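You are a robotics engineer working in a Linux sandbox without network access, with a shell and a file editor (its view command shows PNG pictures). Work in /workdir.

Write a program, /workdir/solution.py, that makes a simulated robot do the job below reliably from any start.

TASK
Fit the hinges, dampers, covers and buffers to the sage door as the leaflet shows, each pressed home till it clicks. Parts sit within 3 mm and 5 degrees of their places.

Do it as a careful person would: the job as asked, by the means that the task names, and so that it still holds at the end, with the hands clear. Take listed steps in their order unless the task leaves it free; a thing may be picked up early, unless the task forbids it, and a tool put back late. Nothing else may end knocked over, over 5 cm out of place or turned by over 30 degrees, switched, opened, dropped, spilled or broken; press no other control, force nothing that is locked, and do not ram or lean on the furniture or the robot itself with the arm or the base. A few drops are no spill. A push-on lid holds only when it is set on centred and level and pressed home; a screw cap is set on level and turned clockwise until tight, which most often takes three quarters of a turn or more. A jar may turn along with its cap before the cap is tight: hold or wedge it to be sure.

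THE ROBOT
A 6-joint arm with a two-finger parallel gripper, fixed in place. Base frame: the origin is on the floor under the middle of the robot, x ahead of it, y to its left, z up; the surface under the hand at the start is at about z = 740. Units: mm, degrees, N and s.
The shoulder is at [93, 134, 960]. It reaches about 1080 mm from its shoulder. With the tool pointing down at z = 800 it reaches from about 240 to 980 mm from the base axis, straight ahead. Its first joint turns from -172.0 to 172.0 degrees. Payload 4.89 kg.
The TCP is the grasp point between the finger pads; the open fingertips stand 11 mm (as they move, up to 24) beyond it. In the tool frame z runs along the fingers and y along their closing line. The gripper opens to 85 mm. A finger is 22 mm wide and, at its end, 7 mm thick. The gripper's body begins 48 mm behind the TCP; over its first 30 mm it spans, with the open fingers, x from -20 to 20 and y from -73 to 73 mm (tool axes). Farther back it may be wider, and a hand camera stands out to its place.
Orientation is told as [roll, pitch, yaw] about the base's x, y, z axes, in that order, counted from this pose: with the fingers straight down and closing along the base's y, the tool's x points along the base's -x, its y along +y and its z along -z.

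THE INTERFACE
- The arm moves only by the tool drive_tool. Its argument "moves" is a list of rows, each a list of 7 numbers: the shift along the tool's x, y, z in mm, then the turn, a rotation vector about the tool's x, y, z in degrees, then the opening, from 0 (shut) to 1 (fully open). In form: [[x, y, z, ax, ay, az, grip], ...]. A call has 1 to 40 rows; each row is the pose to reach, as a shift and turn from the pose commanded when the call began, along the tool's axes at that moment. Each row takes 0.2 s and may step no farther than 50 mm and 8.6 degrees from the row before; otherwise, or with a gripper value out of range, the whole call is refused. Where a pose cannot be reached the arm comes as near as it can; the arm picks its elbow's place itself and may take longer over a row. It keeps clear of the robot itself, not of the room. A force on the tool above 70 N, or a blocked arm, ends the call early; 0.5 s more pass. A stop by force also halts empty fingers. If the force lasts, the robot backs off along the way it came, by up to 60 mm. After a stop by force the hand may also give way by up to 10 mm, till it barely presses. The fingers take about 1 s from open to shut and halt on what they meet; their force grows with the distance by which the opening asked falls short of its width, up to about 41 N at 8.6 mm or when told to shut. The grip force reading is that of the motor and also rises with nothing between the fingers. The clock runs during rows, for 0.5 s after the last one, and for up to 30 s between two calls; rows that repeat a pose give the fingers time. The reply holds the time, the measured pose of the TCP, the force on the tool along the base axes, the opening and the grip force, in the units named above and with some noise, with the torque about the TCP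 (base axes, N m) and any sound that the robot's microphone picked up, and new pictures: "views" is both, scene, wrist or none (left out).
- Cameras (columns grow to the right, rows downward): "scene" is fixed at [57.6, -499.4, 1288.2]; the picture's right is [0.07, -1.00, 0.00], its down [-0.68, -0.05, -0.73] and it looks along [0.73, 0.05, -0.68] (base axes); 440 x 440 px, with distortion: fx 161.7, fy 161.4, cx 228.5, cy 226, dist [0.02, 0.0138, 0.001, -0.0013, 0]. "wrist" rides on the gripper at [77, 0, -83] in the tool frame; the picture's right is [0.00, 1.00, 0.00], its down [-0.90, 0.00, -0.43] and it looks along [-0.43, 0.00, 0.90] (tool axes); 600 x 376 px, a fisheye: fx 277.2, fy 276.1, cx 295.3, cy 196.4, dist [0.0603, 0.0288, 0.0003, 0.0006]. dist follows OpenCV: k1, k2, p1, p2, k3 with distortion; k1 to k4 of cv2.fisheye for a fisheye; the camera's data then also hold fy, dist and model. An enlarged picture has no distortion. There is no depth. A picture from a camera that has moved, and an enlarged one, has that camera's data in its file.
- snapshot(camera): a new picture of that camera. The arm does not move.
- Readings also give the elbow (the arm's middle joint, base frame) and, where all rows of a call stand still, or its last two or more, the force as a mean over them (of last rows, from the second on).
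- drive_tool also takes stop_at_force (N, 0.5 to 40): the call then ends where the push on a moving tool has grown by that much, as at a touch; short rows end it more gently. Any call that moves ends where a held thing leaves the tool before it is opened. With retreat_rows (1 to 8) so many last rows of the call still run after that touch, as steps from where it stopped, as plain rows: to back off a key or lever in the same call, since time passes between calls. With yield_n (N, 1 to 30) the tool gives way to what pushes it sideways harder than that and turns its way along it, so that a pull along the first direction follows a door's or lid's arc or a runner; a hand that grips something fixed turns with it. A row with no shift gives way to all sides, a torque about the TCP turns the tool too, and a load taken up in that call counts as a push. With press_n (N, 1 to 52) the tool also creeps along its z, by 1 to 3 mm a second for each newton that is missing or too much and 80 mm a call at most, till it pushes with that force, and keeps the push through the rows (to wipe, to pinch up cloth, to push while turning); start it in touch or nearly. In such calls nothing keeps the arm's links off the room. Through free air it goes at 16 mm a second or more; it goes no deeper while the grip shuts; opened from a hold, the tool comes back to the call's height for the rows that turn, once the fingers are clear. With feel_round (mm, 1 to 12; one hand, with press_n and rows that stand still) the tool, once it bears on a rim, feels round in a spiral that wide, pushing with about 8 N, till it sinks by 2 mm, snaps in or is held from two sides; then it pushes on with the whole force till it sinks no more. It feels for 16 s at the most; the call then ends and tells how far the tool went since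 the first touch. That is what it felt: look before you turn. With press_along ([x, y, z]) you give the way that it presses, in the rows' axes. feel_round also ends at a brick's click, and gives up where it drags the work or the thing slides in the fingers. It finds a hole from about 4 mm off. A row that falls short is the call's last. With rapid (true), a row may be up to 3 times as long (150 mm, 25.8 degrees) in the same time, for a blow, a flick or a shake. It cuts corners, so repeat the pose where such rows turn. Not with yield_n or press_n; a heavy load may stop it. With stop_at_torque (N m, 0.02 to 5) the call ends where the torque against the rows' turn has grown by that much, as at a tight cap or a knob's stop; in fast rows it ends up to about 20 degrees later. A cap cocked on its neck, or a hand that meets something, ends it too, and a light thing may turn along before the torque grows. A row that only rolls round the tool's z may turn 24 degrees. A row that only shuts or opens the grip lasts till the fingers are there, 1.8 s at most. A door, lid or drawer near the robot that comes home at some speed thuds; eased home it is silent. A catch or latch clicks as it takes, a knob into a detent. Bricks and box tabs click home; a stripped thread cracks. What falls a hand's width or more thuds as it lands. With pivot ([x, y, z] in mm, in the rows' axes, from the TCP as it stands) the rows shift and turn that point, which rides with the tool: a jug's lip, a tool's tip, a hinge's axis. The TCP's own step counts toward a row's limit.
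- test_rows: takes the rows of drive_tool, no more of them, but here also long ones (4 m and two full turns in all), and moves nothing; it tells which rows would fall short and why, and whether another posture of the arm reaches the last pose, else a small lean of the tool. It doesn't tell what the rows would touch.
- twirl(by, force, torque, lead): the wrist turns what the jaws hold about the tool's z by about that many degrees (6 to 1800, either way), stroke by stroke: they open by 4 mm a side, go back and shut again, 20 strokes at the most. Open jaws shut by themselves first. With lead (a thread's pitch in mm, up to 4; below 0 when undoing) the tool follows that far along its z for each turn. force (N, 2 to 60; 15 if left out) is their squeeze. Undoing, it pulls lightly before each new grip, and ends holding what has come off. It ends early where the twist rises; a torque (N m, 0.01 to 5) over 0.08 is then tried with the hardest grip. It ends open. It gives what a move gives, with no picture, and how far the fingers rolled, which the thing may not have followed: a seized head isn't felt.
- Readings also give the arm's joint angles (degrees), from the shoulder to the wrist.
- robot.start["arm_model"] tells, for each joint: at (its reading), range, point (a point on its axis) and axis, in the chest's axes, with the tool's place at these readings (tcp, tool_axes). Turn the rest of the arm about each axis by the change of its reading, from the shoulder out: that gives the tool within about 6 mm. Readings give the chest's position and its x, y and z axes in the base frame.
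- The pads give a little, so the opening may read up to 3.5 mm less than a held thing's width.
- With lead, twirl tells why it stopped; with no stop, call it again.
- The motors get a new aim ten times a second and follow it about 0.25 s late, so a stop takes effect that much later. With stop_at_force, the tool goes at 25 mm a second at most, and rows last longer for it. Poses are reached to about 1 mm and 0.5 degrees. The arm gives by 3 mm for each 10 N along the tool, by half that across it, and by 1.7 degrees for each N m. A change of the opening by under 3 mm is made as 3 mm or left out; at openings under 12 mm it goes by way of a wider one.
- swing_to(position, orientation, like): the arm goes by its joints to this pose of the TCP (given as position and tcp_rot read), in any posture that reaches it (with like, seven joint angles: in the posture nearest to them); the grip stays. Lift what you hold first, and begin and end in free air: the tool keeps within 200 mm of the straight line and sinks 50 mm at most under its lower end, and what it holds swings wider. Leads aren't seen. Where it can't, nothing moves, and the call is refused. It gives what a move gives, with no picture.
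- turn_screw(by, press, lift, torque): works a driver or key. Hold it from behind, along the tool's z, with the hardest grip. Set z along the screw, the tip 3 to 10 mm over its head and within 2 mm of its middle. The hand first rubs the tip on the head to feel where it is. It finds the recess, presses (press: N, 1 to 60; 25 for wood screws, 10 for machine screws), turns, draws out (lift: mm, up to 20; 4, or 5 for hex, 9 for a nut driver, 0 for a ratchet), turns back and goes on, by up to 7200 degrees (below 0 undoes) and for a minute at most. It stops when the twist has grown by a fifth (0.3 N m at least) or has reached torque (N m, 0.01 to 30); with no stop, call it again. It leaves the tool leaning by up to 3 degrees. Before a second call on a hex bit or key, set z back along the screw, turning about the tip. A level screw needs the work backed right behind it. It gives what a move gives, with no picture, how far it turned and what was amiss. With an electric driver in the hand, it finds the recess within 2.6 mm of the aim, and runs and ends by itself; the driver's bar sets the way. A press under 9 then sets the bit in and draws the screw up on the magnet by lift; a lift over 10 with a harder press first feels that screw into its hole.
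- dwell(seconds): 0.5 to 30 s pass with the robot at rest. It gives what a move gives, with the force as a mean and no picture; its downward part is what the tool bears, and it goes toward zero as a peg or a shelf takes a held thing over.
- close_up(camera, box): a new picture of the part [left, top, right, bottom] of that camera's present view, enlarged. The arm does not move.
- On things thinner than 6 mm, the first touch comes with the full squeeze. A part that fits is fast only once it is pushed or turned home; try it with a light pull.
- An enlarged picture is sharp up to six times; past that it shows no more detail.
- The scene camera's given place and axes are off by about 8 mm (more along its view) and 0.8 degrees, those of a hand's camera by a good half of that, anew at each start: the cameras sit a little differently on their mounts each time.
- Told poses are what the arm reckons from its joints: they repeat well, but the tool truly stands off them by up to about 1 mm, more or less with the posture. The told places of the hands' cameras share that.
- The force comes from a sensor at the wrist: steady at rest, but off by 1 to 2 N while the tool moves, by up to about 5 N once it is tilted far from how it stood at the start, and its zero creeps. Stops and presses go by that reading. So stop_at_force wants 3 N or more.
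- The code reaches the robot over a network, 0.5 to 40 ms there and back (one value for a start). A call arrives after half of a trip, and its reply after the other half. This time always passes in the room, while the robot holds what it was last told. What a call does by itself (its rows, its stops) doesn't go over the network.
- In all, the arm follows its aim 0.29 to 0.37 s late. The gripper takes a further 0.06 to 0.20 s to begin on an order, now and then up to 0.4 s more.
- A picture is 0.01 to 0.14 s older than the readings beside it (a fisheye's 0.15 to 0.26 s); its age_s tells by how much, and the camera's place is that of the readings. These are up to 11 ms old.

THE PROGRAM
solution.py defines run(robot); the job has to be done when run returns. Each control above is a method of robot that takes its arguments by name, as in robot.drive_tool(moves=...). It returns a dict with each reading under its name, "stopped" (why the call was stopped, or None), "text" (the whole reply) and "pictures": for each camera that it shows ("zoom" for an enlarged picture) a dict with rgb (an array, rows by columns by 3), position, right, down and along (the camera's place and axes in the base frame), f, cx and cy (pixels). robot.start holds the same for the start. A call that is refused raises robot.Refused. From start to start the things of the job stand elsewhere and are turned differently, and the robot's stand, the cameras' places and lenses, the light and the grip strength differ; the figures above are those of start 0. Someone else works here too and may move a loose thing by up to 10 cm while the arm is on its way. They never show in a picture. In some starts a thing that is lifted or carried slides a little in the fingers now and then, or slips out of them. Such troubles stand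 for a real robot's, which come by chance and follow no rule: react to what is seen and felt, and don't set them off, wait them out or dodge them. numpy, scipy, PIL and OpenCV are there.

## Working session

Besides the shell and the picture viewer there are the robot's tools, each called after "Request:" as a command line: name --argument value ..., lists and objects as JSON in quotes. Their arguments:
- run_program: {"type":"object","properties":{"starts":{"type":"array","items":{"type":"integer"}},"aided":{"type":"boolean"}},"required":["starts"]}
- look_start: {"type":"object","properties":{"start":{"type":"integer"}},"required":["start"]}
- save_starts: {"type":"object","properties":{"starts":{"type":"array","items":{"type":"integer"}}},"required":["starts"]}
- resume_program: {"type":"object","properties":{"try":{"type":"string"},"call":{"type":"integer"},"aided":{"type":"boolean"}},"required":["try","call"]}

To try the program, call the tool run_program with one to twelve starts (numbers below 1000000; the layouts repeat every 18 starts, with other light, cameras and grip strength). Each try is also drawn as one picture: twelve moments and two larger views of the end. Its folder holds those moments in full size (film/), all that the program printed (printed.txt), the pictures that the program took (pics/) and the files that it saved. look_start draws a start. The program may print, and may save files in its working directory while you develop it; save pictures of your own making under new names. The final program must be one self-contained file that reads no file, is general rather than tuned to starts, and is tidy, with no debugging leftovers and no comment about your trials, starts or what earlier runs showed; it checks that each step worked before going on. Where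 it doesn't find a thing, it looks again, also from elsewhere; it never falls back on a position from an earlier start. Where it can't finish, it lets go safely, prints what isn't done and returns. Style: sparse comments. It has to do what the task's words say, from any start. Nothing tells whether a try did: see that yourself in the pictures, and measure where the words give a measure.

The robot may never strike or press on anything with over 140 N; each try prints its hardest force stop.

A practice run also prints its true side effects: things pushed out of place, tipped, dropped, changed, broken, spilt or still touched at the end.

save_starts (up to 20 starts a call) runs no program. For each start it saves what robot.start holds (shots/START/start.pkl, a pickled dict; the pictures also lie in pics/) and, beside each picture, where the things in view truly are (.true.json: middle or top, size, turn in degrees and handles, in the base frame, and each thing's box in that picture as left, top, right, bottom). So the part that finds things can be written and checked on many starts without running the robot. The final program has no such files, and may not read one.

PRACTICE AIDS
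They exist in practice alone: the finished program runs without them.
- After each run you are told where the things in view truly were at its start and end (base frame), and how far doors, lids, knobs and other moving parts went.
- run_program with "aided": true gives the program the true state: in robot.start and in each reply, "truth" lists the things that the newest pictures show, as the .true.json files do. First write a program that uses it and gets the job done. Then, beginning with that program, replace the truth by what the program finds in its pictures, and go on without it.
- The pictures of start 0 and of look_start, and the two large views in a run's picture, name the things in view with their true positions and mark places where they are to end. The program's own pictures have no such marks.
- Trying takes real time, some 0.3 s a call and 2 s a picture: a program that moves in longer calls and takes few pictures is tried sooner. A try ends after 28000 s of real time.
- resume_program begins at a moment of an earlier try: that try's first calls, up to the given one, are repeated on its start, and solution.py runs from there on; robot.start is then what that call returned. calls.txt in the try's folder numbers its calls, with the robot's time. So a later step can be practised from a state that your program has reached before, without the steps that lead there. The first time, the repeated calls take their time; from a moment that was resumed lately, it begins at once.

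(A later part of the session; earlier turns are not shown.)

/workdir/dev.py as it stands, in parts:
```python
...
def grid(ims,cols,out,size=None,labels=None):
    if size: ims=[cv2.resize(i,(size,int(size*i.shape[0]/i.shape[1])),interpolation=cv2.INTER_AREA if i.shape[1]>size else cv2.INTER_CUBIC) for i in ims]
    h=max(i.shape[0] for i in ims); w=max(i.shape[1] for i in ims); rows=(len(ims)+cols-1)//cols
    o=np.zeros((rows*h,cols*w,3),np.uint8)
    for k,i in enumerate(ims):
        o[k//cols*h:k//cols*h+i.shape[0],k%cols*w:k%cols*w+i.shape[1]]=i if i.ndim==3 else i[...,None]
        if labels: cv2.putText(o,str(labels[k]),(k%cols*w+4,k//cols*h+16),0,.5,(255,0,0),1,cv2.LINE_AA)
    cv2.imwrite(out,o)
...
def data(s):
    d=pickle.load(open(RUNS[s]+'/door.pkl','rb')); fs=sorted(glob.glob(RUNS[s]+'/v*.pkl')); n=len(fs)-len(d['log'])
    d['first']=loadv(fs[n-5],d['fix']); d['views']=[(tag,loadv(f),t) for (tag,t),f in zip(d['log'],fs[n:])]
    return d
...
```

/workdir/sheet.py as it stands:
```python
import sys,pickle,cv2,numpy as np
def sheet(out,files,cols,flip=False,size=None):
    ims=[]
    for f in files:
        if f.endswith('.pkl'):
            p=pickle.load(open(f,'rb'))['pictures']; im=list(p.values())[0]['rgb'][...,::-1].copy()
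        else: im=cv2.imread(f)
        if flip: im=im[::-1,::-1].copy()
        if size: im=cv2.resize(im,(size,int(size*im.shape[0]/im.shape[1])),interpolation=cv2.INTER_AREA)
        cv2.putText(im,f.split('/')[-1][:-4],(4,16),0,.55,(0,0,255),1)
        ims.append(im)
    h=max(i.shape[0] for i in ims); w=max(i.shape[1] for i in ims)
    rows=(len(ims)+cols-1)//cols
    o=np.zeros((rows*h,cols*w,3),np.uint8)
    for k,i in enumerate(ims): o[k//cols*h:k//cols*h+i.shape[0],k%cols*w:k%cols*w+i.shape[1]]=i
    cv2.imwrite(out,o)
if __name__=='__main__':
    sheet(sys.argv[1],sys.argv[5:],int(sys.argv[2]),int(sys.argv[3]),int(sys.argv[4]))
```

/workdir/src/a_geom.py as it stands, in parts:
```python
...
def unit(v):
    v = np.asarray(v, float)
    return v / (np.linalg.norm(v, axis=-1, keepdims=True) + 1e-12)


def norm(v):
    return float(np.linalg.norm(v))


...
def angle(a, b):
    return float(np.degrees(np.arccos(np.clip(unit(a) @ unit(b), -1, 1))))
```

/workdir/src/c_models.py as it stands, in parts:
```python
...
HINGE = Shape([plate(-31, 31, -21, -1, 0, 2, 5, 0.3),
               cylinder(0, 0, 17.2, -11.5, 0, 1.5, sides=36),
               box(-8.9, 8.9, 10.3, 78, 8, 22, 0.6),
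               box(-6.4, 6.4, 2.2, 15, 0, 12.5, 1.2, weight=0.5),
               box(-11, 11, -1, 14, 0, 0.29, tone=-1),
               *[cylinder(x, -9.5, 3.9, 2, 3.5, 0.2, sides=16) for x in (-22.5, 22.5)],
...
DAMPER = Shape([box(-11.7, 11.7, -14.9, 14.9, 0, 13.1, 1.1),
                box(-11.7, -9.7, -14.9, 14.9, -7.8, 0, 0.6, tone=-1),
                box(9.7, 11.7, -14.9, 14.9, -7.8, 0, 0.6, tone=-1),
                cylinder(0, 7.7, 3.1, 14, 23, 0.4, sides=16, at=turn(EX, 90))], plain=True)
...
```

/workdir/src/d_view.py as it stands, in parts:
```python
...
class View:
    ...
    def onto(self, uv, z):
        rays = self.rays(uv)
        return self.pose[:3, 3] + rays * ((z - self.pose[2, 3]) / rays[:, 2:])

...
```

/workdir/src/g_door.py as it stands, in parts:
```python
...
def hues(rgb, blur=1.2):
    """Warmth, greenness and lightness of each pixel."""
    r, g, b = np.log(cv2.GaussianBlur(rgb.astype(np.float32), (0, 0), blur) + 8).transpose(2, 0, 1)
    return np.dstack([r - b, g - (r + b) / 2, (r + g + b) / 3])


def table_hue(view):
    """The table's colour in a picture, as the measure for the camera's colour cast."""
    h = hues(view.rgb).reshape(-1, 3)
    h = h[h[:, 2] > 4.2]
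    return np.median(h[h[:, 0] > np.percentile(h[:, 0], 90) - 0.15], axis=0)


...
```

Request:
resume_program --try "runs/019_start4" --call 28

```text
start 4: the program ran to its end; ended at 126 s after 28 calls; force stops 0; side effects: door buffer is still touched; picture: runs/021_start4/film.png
truly, at the start (base frame, mm): press-in hinge middle [822.0, 578.0, 756.0], turned -177.0 degrees; press-in hinge middle [516.0, 499.0, 753.0], turned 54.0 degrees; cup cover middle [681.0, -190.0, 744.0], turned -73.0 degrees; cup cover middle [612.0, -325.0, 744.0], turned 1.0 degrees; hinge damper middle [427.0, 4.0, 750.0], turned 111.0 degrees; hinge damper middle [841.0, -161.0, 750.0], turned 41.0 degrees; arm cover middle [506.0, 76.0, 745.0], turned 3.0 degrees; arm cover middle [754.0, -339.0, 745.0], turned 144.0 degrees; door buffer middle [761.0, 402.0, 746.0], turned 68.0 degrees; door buffer middle [493.0, 356.0, 746.0], turned -169.0 degrees; bored sage door middle [685.0, 150.0, 776.0], turned -90.0 degrees
truly, at the end (base frame, mm): press-in hinge middle [822.0, 578.0, 756.0], turned -177.0 degrees; press-in hinge middle [516.0, 499.0, 753.0], turned 54.0 degrees; cup cover middle [681.0, -190.0, 744.0], turned -73.0 degrees; hinge damper middle [427.0, 4.0, 750.0], turned 111.0 degrees; hinge damper middle [841.0, -161.0, 750.0], turned 41.0 degrees; arm cover middle [506.0, 76.0, 745.0], turned 3.0 degrees; arm cover middle [754.0, -339.0, 745.0], turned 144.0 degrees; door buffer middle [599.0, 1.0, 798.0], turned -104.0 degrees; bored sage door middle [684.0, 151.0, 776.0], turned -90.0 degrees
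ent since the first touch: [1.9, 0.4, -0.3]
over -2 -2 82.0 [ 1.4  -1.34 10.51  0.19 -0.63 -0.1 ] [-9.82 -0.52 -5.76] 12.5 None 0
in hand [-0.19  0.02 -0.2  -0.07 -0.45  0.  ] 0.7613904458056721
  touch 83.8 [ 1.04 -1.18  7.2   0.15 -0.33  0.5 ] [ 0.5  2.2 -2. ] 12.5 stopped in row 6: the force on the tool changed by as much as was asked; the commanded pose now lies on the row's line, as far along as the tool got 0
  feel 102.2 [-0.54  1.65  1.42 -0.74 -2.08  2.26] [-0.34  2.59  4.77] 12.5 None 0
 t 102.2 [595.7  -19.7  799.6  -79.29 -70.01 -72.36] F [12.4 -1.8  5.5] [ 0.37 -0.34 -0.45] w 12.5 33.9 mean force: [-0.34, 2.59, 4.77] | the tool went since the first touch: [-2.3, -1.2, -0.5]
over 2 0 104.9 [ 1.4  -0.02  9.62 -0.01  0.17  0.21] [ 0.07  2.06 -2.34] 12.5 None 0
in hand [-0.31  0.03 -0.29 -0.02  0.35 -0.  ] 0.9264078980518713
  touch 106.6 [ 1.44 -0.15  7.36 -0.01  0.07  0.11] [-0.1  2.1 -1.5] 12.5 stopped in row 6: the force on the tool changed by as much as was asked; the commanded pose now lies on the row's line, as far along as the tool got 0
  feel 111.8 [ 0.03  1.33  1.58 -0.14 -0.83 -0.28] [-0.43  1.91  4.62] 12.5 stopped in row 3: it sank and bears again, or is held from two sides; the commanded pose is now the measured one 0
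 t 111.8 [595.4  -18.8  800.2  -82.45 -68.9  -72.9 ] F [0.3 2.8 0.9] [ 0.14 -0.13 -0.12] w 12.5 33.9 mean force: [-0.43, 1.91, 4.62] | the tool went since the first touch: [-1.8, -1.3, -5.8] | stopped in row 3: it sank and bears again, or is held from two sides; the commanded pose is now the measured one
over 0 -3 114.5 [ 0.39 -2.84 10.4   0.08 -0.33  0.21] [-0.63  2.08 -2.21] 12.5 None 0
in hand [-0.34  0.   -0.29 -0.04  0.45 -0.  ] 0.949806736368272
  touch 116.2 [ 0.53 -3.02  7.4   0.08 -0.33  0.21] [-0.4  2.4 -0.9] 12.5 stopped in row 6: the force on the tool changed by as much as was asked; the commanded pose now lies on the row's line, as far along as the tool got 0
  feel 124.8 [ 0.94  1.37  1.68 -0.2  -0.83 -0.28] [0.17 2.33 5.37] 12.5 stopped in row 3: it sank and bears again, or is held from two sides; the commanded pose is now the measured one 0
 t 124.8 [595.5  -17.9  800.3  -82.43 -68.95 -72.94] F [0.3 2.2 0.9] [ 0.24 -0.15 -0.13] w 12.5 34.2 mean force: [0.17, 2.33, 5.37] | the tool went since the first touch: [-4.3, 1.0, -5.6] | stopped in row 3: it sank and bears again, or is held from two sides; the commanded pose is now the measured one
in hand [-0.28  0.04 -0.28 -0.07  0.31 -0.  ] 0.9426645684159464
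```

```bash
cd /workdir; cat runs/021_start4/printed.txt | cut -c1-420; python3 sheet.py view/a.png 4 0 450 runs/021_start4/b3.png $(ls runs/021_start4/pics/*zoom.png | tail -7)
```

```text
in hand [ 0.1  -0.07  0.04 -0.12 -0.13 -0.  ] 0.948842761831151
hole [-0.87  0.82] 0.7916666666666666
over 0 0 36.8 [-0.15 -0.42  9.82  0.05  0.17  0.11] [ 0.16  2.22 -1.8 ] 12.5 None 0
in hand [ 0.    0.01 -0.02  0.12  0.06 -0.  ] 0.9513806996660099
  touch 38.6 [-0.29 -0.24  6.32  0.05  0.17  0.11] [ 0.6  2.1 -1.3] 12.5 stopped in row 6: the force on the tool changed by as much as was asked; the commanded pose now lies on the row's line, as far along as the tool got 0
  feel 56.7 [ 0.35  0.61  1.18 -0.5  -0.83 -1.66] [-0.09  2.21  5.29] 12.5 None 0
 t 56.7 [595.6  -18.5  799.8  -83.39 -68.37 -74.1 ] F [-1.3  3.2  7.7] [ 0.34 -0.12 -0.07] w 12.5 33.7 mean force: [-0.09, 2.21, 5.29] | the tool went since the first touch: [-1.6, 0.9, -0.4]
over 0 1.3 59.4 [-0.12  0.97 10.22 -0.15  0.17 -0.18] [-0.11  1.77 -2.27] 12.5 None 0
in hand [-0.08 -0.03 -0.05 -0.02  0.26  0.  ] 0.9709584609501891
  touch 61.9 [ 0.06  1.1   2.22 -0.15  0.17 -0.18] [ 0.3  2.1 -1.4] 12.5 None 0
  feel 79.3 [ 0.97 -0.91  1.48 -0.19 -1.13 -0.68] [-0.37  1.94  5.56] 12.5 None 0
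 t 79.3 [597.6  -18.3  800.   -82.5  -68.51 -73.38] F [-10.4  -7.5   6.2] [ 0.17 -0.01  0.03] w 12.5 33.7 mean force: [-0.37, 1.94, 5.56] | the tool went since the first touch: [1.9, 0.4, -0.3]
over -2 -2 82.0 [ 1.4  -1.34 10.51  0.19 -0.63 -0.1 ] [-9.82 -0.52 -5.76] 12.5 None 0
in hand [-0.19  0.02 -0.2  -0.07 -0.45  0.  ] 0.7613904458056721
  touch 83.8 [ 1.04 -1.18  7.2   0.15 -0.33  0.5 ] [ 0.5  2.2 -2. ] 12.5 stopped in row 6: the force on the tool changed by as much as was asked; the commanded pose now lies on the row's line, as far along as the tool got 0
  feel 102.2 [-0.54  1.65  1.42 -0.74 -2.08  2.26] [-0.34  2.59  4.77] 12.5 None 0
 t 102.2 [595.7  -19.7  799.6  -79.29 -70.01 -72.36] F [12.4 -1.8  5.5] [ 0.37 -0.34 -0.45] w 12.5 33.9 mean force: [-0.34, 2.59, 4.77] | the tool went since the first touch: [-2.3, -1.2, -0.5]
over 2 0 104.9 [ 1.4  -0.02  9.62 -0.01  0.17  0.21] [ 0.07  2.06 -2.34] 12.5 None 0
in hand [-0.31  0.03 -0.29 -0.02  0.35 -0.  ] 0.9264078980518713
  touch 106.6 [ 1.44 -0.15  7.36 -0.01  0.07  0.11] [-0.1  2.1 -1.5] 12.5 stopped in row 6: the force on the tool changed by as much as was asked; the commanded pose now lies on the row's line, as far along as the tool got 0
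  feel 111.8 [ 0.03  1.33  1.58 -0.14 -0.83 -0.28] [-0.43  1.91  4.62] 12.5 stopped in row 3: it sank and bears again, or is held from two sides; the commanded pose is now the measured one 0
 t 111.8 [595.4  -18.8  800.2  -82.45 -68.9  -72.9 ] F [0.3 2.8 0.9] [ 0.14 -0.13 -0.12] w 12.5 33.9 mean force: [-0.43, 1.91, 4.62] | the tool went since the first touch: [-1.8, -1.3, -5.8] | stopped in row 3: it sank and bears again, or is held from two sides; the commanded pose is now the measured one
over 0 -3 114.5 [ 0.39 -2.84 10.4   0.08 -0.33  0.21] [-0.63  2.08 -2.21] 12.5 None 0
in hand [-0.34  0.   -0.29 -0.04  0.45 -0.  ] 0.949806736368272
  touch 116.2 [ 0.53 -3.02  7.4   0.08 -0.33  0.21] [-0.4  2.4 -0.9] 12.5 stopped in row 6: the force on the tool changed by as much as was asked; the commanded pose now lies on the row's line, as far along as the tool got 0
  feel 124.8 [ 0.94  1.37  1.68 -0.2  -0.83 -0.28] [0.17 2.33 5.37] 12.5 stopped in row 3: it sank and bears again, or is held from two sides; the commanded pose is now the measured one 0
 t 124.8 [595.5  -17.9  800.3  -82.43 -68.95 -72.94] F [0.3 2.2 0.9] [ 0.24 -0.15 -0.13] w 12.5 34.2 mean force: [0.17, 2.33, 5.37] | the tool went since the first touch: [-4.3, 1.0, -5.6] | stopped in row 3: it sank and bears again, or is held from two sides; the commanded pose is now the measured one
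in hand [-0.28  0.04 -0.28 -0.07  0.31 -0.  ] 0.9426645684159464
```

```bash
cd /workdir; export OMP_NUM_THREADS=1
cat > /tmp/a.py <<'E'
exec(open('/workdir/dev.py').read())
ims=[];lab=[]
for s in range(18):
    d=data(s)
    for t,v,tr in d['views']:
        if t=='close press-in hinge':
            ims.append(v.rgb[50:550,50:550,::-1]); 
            c=v.onto([[300,300]],750)[0]
            o=min([o for o in d['seen'] if o['name']=='press-in hinge'],key=lambda o:norm(o['centre']-c))
            lab.append(f"{s} z{o['centre'][2]:.0f} y{o['yaw']:.0f}")
grid(ims,7,'view/a.png',size=280,labels=lab)
E
python3 /tmp/a.py
```

```text
(no output)
```

View /workdir/view/a.png

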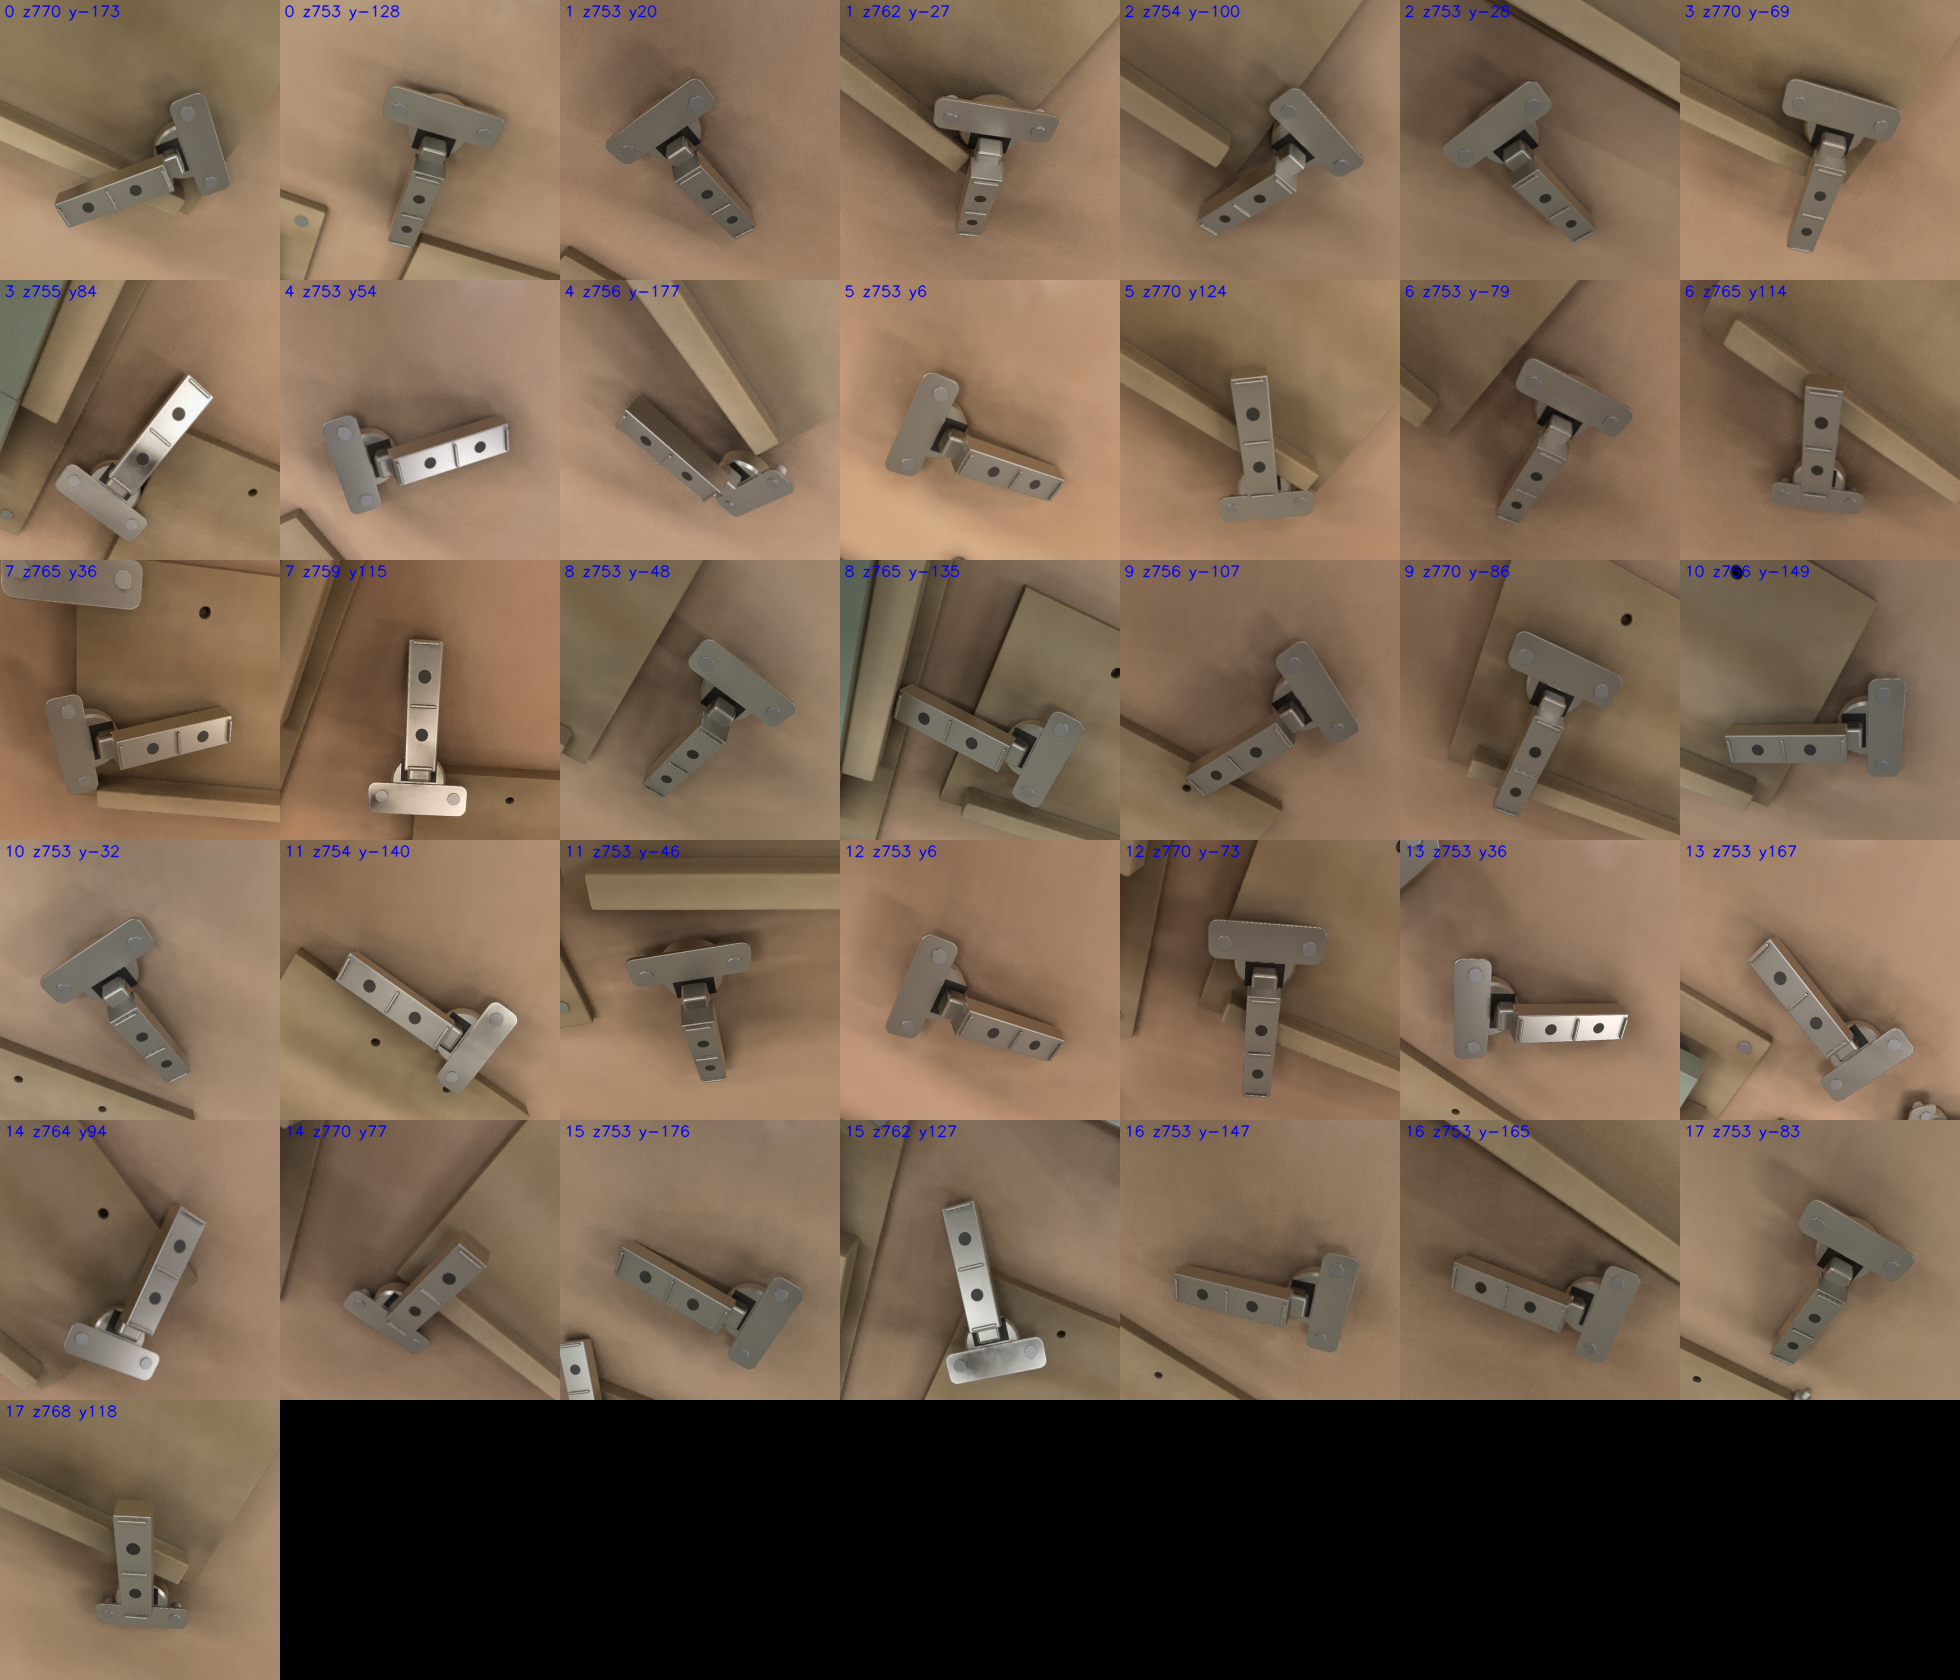

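```bash
cd /workdir; export OMP_NUM_THREADS=1; cat > /tmp/a.py <<'E'
exec(open('/workdir/dev.py').read())
ims=[];lab=[]
for s in (7,8,10,3):
    d=data(s); th=table_hue(d['first'])
    for k in (3,0):
        v=d['views'][k][1]
        h=hues(v.rgb,1.0)-th
        ims+= [v.rgb[...,::-1], np.clip((h[...,0]+.5)/.7*255,0,255).astype(np.uint8)[...,None].repeat(3,2)]
        lab+=[f'{s} {th}','']
grid(ims,4,'view/a.png',size=480,labels=lab)
E
python3 /tmp/a.py
```

```text
(no output)
```

View /workdir/view/a.png

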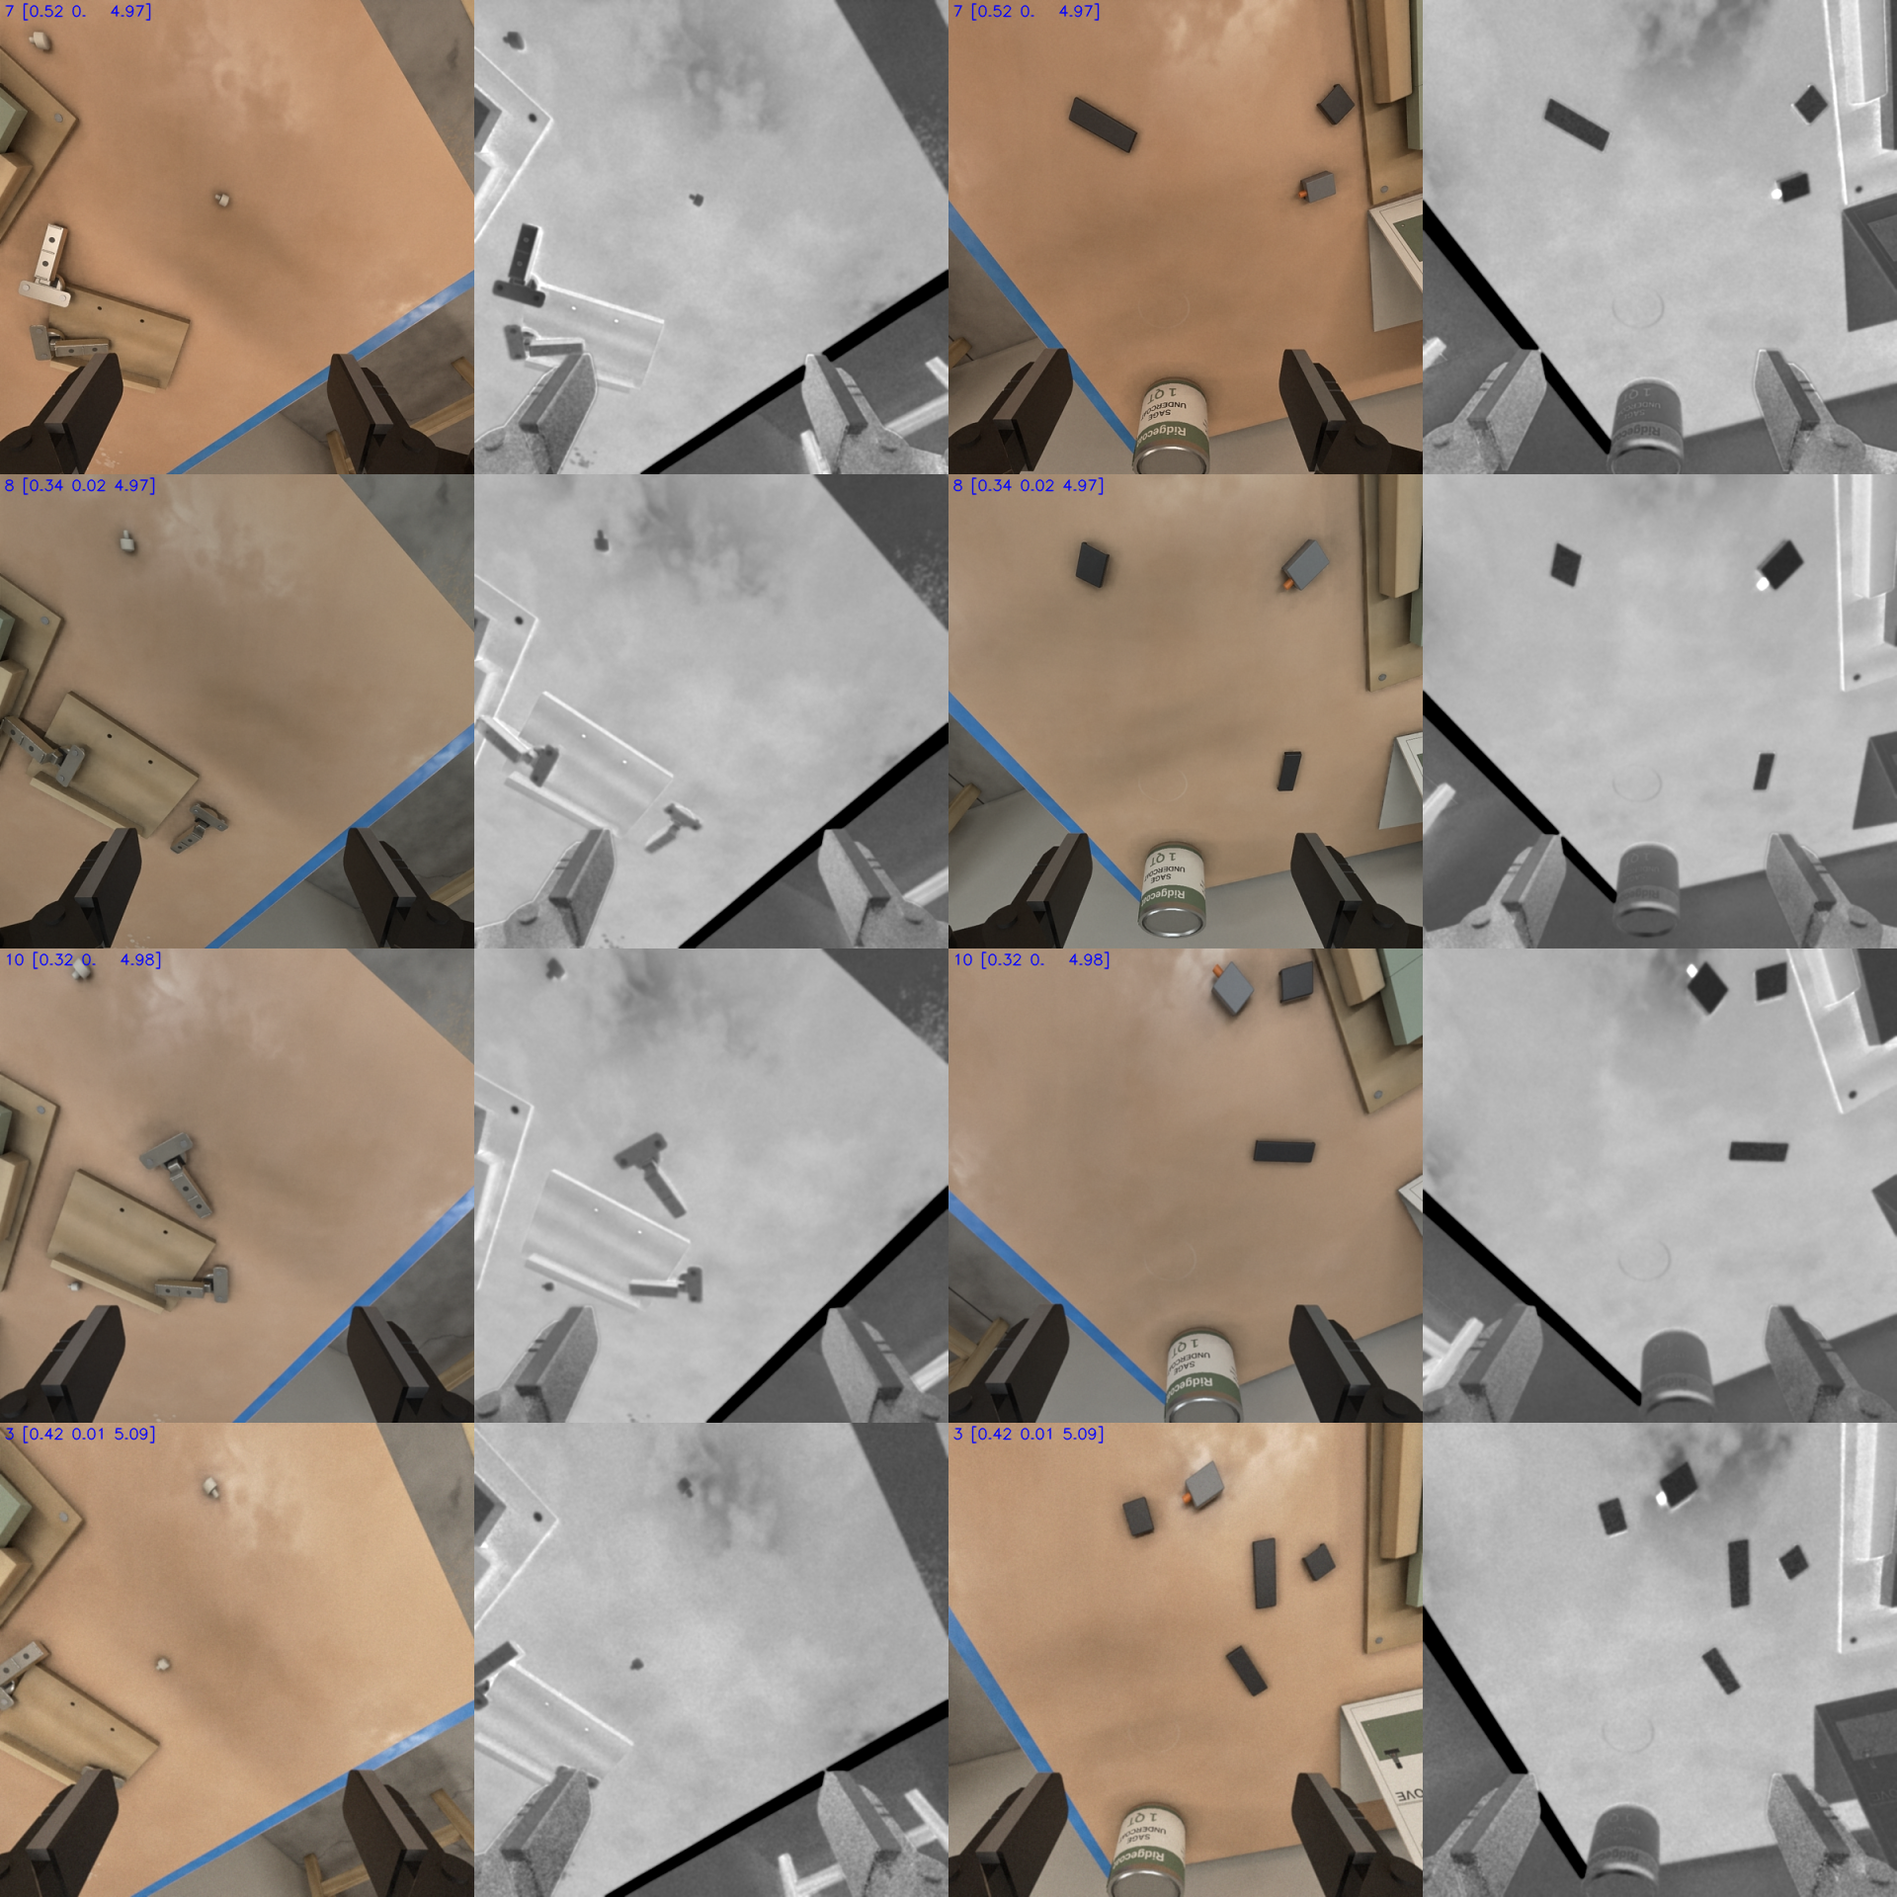

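```bash
cd /workdir; export OMP_NUM_THREADS=1
cat > /tmp/a.py <<'E'
exec(open('/workdir/dev.py').read())
from scipy.spatial import ConvexHull
for name,shape,com in (('hinge',HINGE,(0,14,3)),('hinge',HINGE,(0,24,7)),('damper',DAMPER,(0,-.5,5))):
    h=ConvexHull(shape.corners); com=np.array(com,float)
    print(name,com)
    seen=[]
    for eq in h.equations:
        n=eq[:3]
        if any(angle(n,m)<3 for m in seen): continue
        d=shape.corners@n+eq[3]; P=shape.corners[d>-0.25]
        a=unit(np.cross(n,[.3,.5,.8])); b=np.cross(n,a)
        try: hh=ConvexHull(np.c_[P@a,P@b])
        except Exception: continue
        m=-(hh.equations[:,:2]@[com@a,com@b]+hh.equations[:,2]).max()
        if m>1: seen.append(n); print('  down',n,'margin',round(m,1),'height',round(-(com@n+eq[3]),1))
E
python3 /tmp/a.py
```

```text
hinge [ 0. 14.  3.]
  down [ 0.    0.31 -0.95] margin 1.6 height 14.8
  down [ 0.08  0.3  -0.95] margin 1.0 height 14.9
  down [ 0.   -0.95 -0.31] margin 4.2 height 34.2
  down [-0.08  0.3  -0.95] margin 1.0 height 14.9
  down [-0.  0.  1.] margin 2.5 height 21.0
  down [ 0.   -0.56  0.83] margin 9.7 height 18.8
  down [-0.68  0.    0.73] margin 7.7 height 20.4
  down [0.68 0.   0.73] margin 7.7 height 20.4
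  down [ 0.  0. -1.] margin 3.2 height 14.5
hinge [ 0. 24.  7.]
  down [ 0.    0.31 -0.95] margin 4.1 height 15.5
  down [ 0.   -0.95 -0.31] margin 4.9 height 45.0
  down [-0.97  0.26  0.  ] margin 3.4 height 22.3
  down [0.97 0.26 0.  ] margin 3.4 height 22.3
  down [-0.  0.  1.] margin 7.4 height 17.0
  down [-0.68  0.    0.73] margin 6.2 height 17.5
  down [0.68 0.   0.73] margin 6.2 height 17.5
damper [ 0.  -0.5  5. ]
  down [ 0.   -0.83 -0.56] margin 2.7 height 18.9
  down [-0. -0. -1.] margin 11.5 height 12.8
  down [-0. -0.  1.] margin 11.4 height 8.1
  down [-1.  0.  0.] margin 8.1 height 11.5
  down [ 1.   -0.    0.01] margin 8.0 height 11.5
  down [0. 1. 0.] margin 8.1 height 15.2
```

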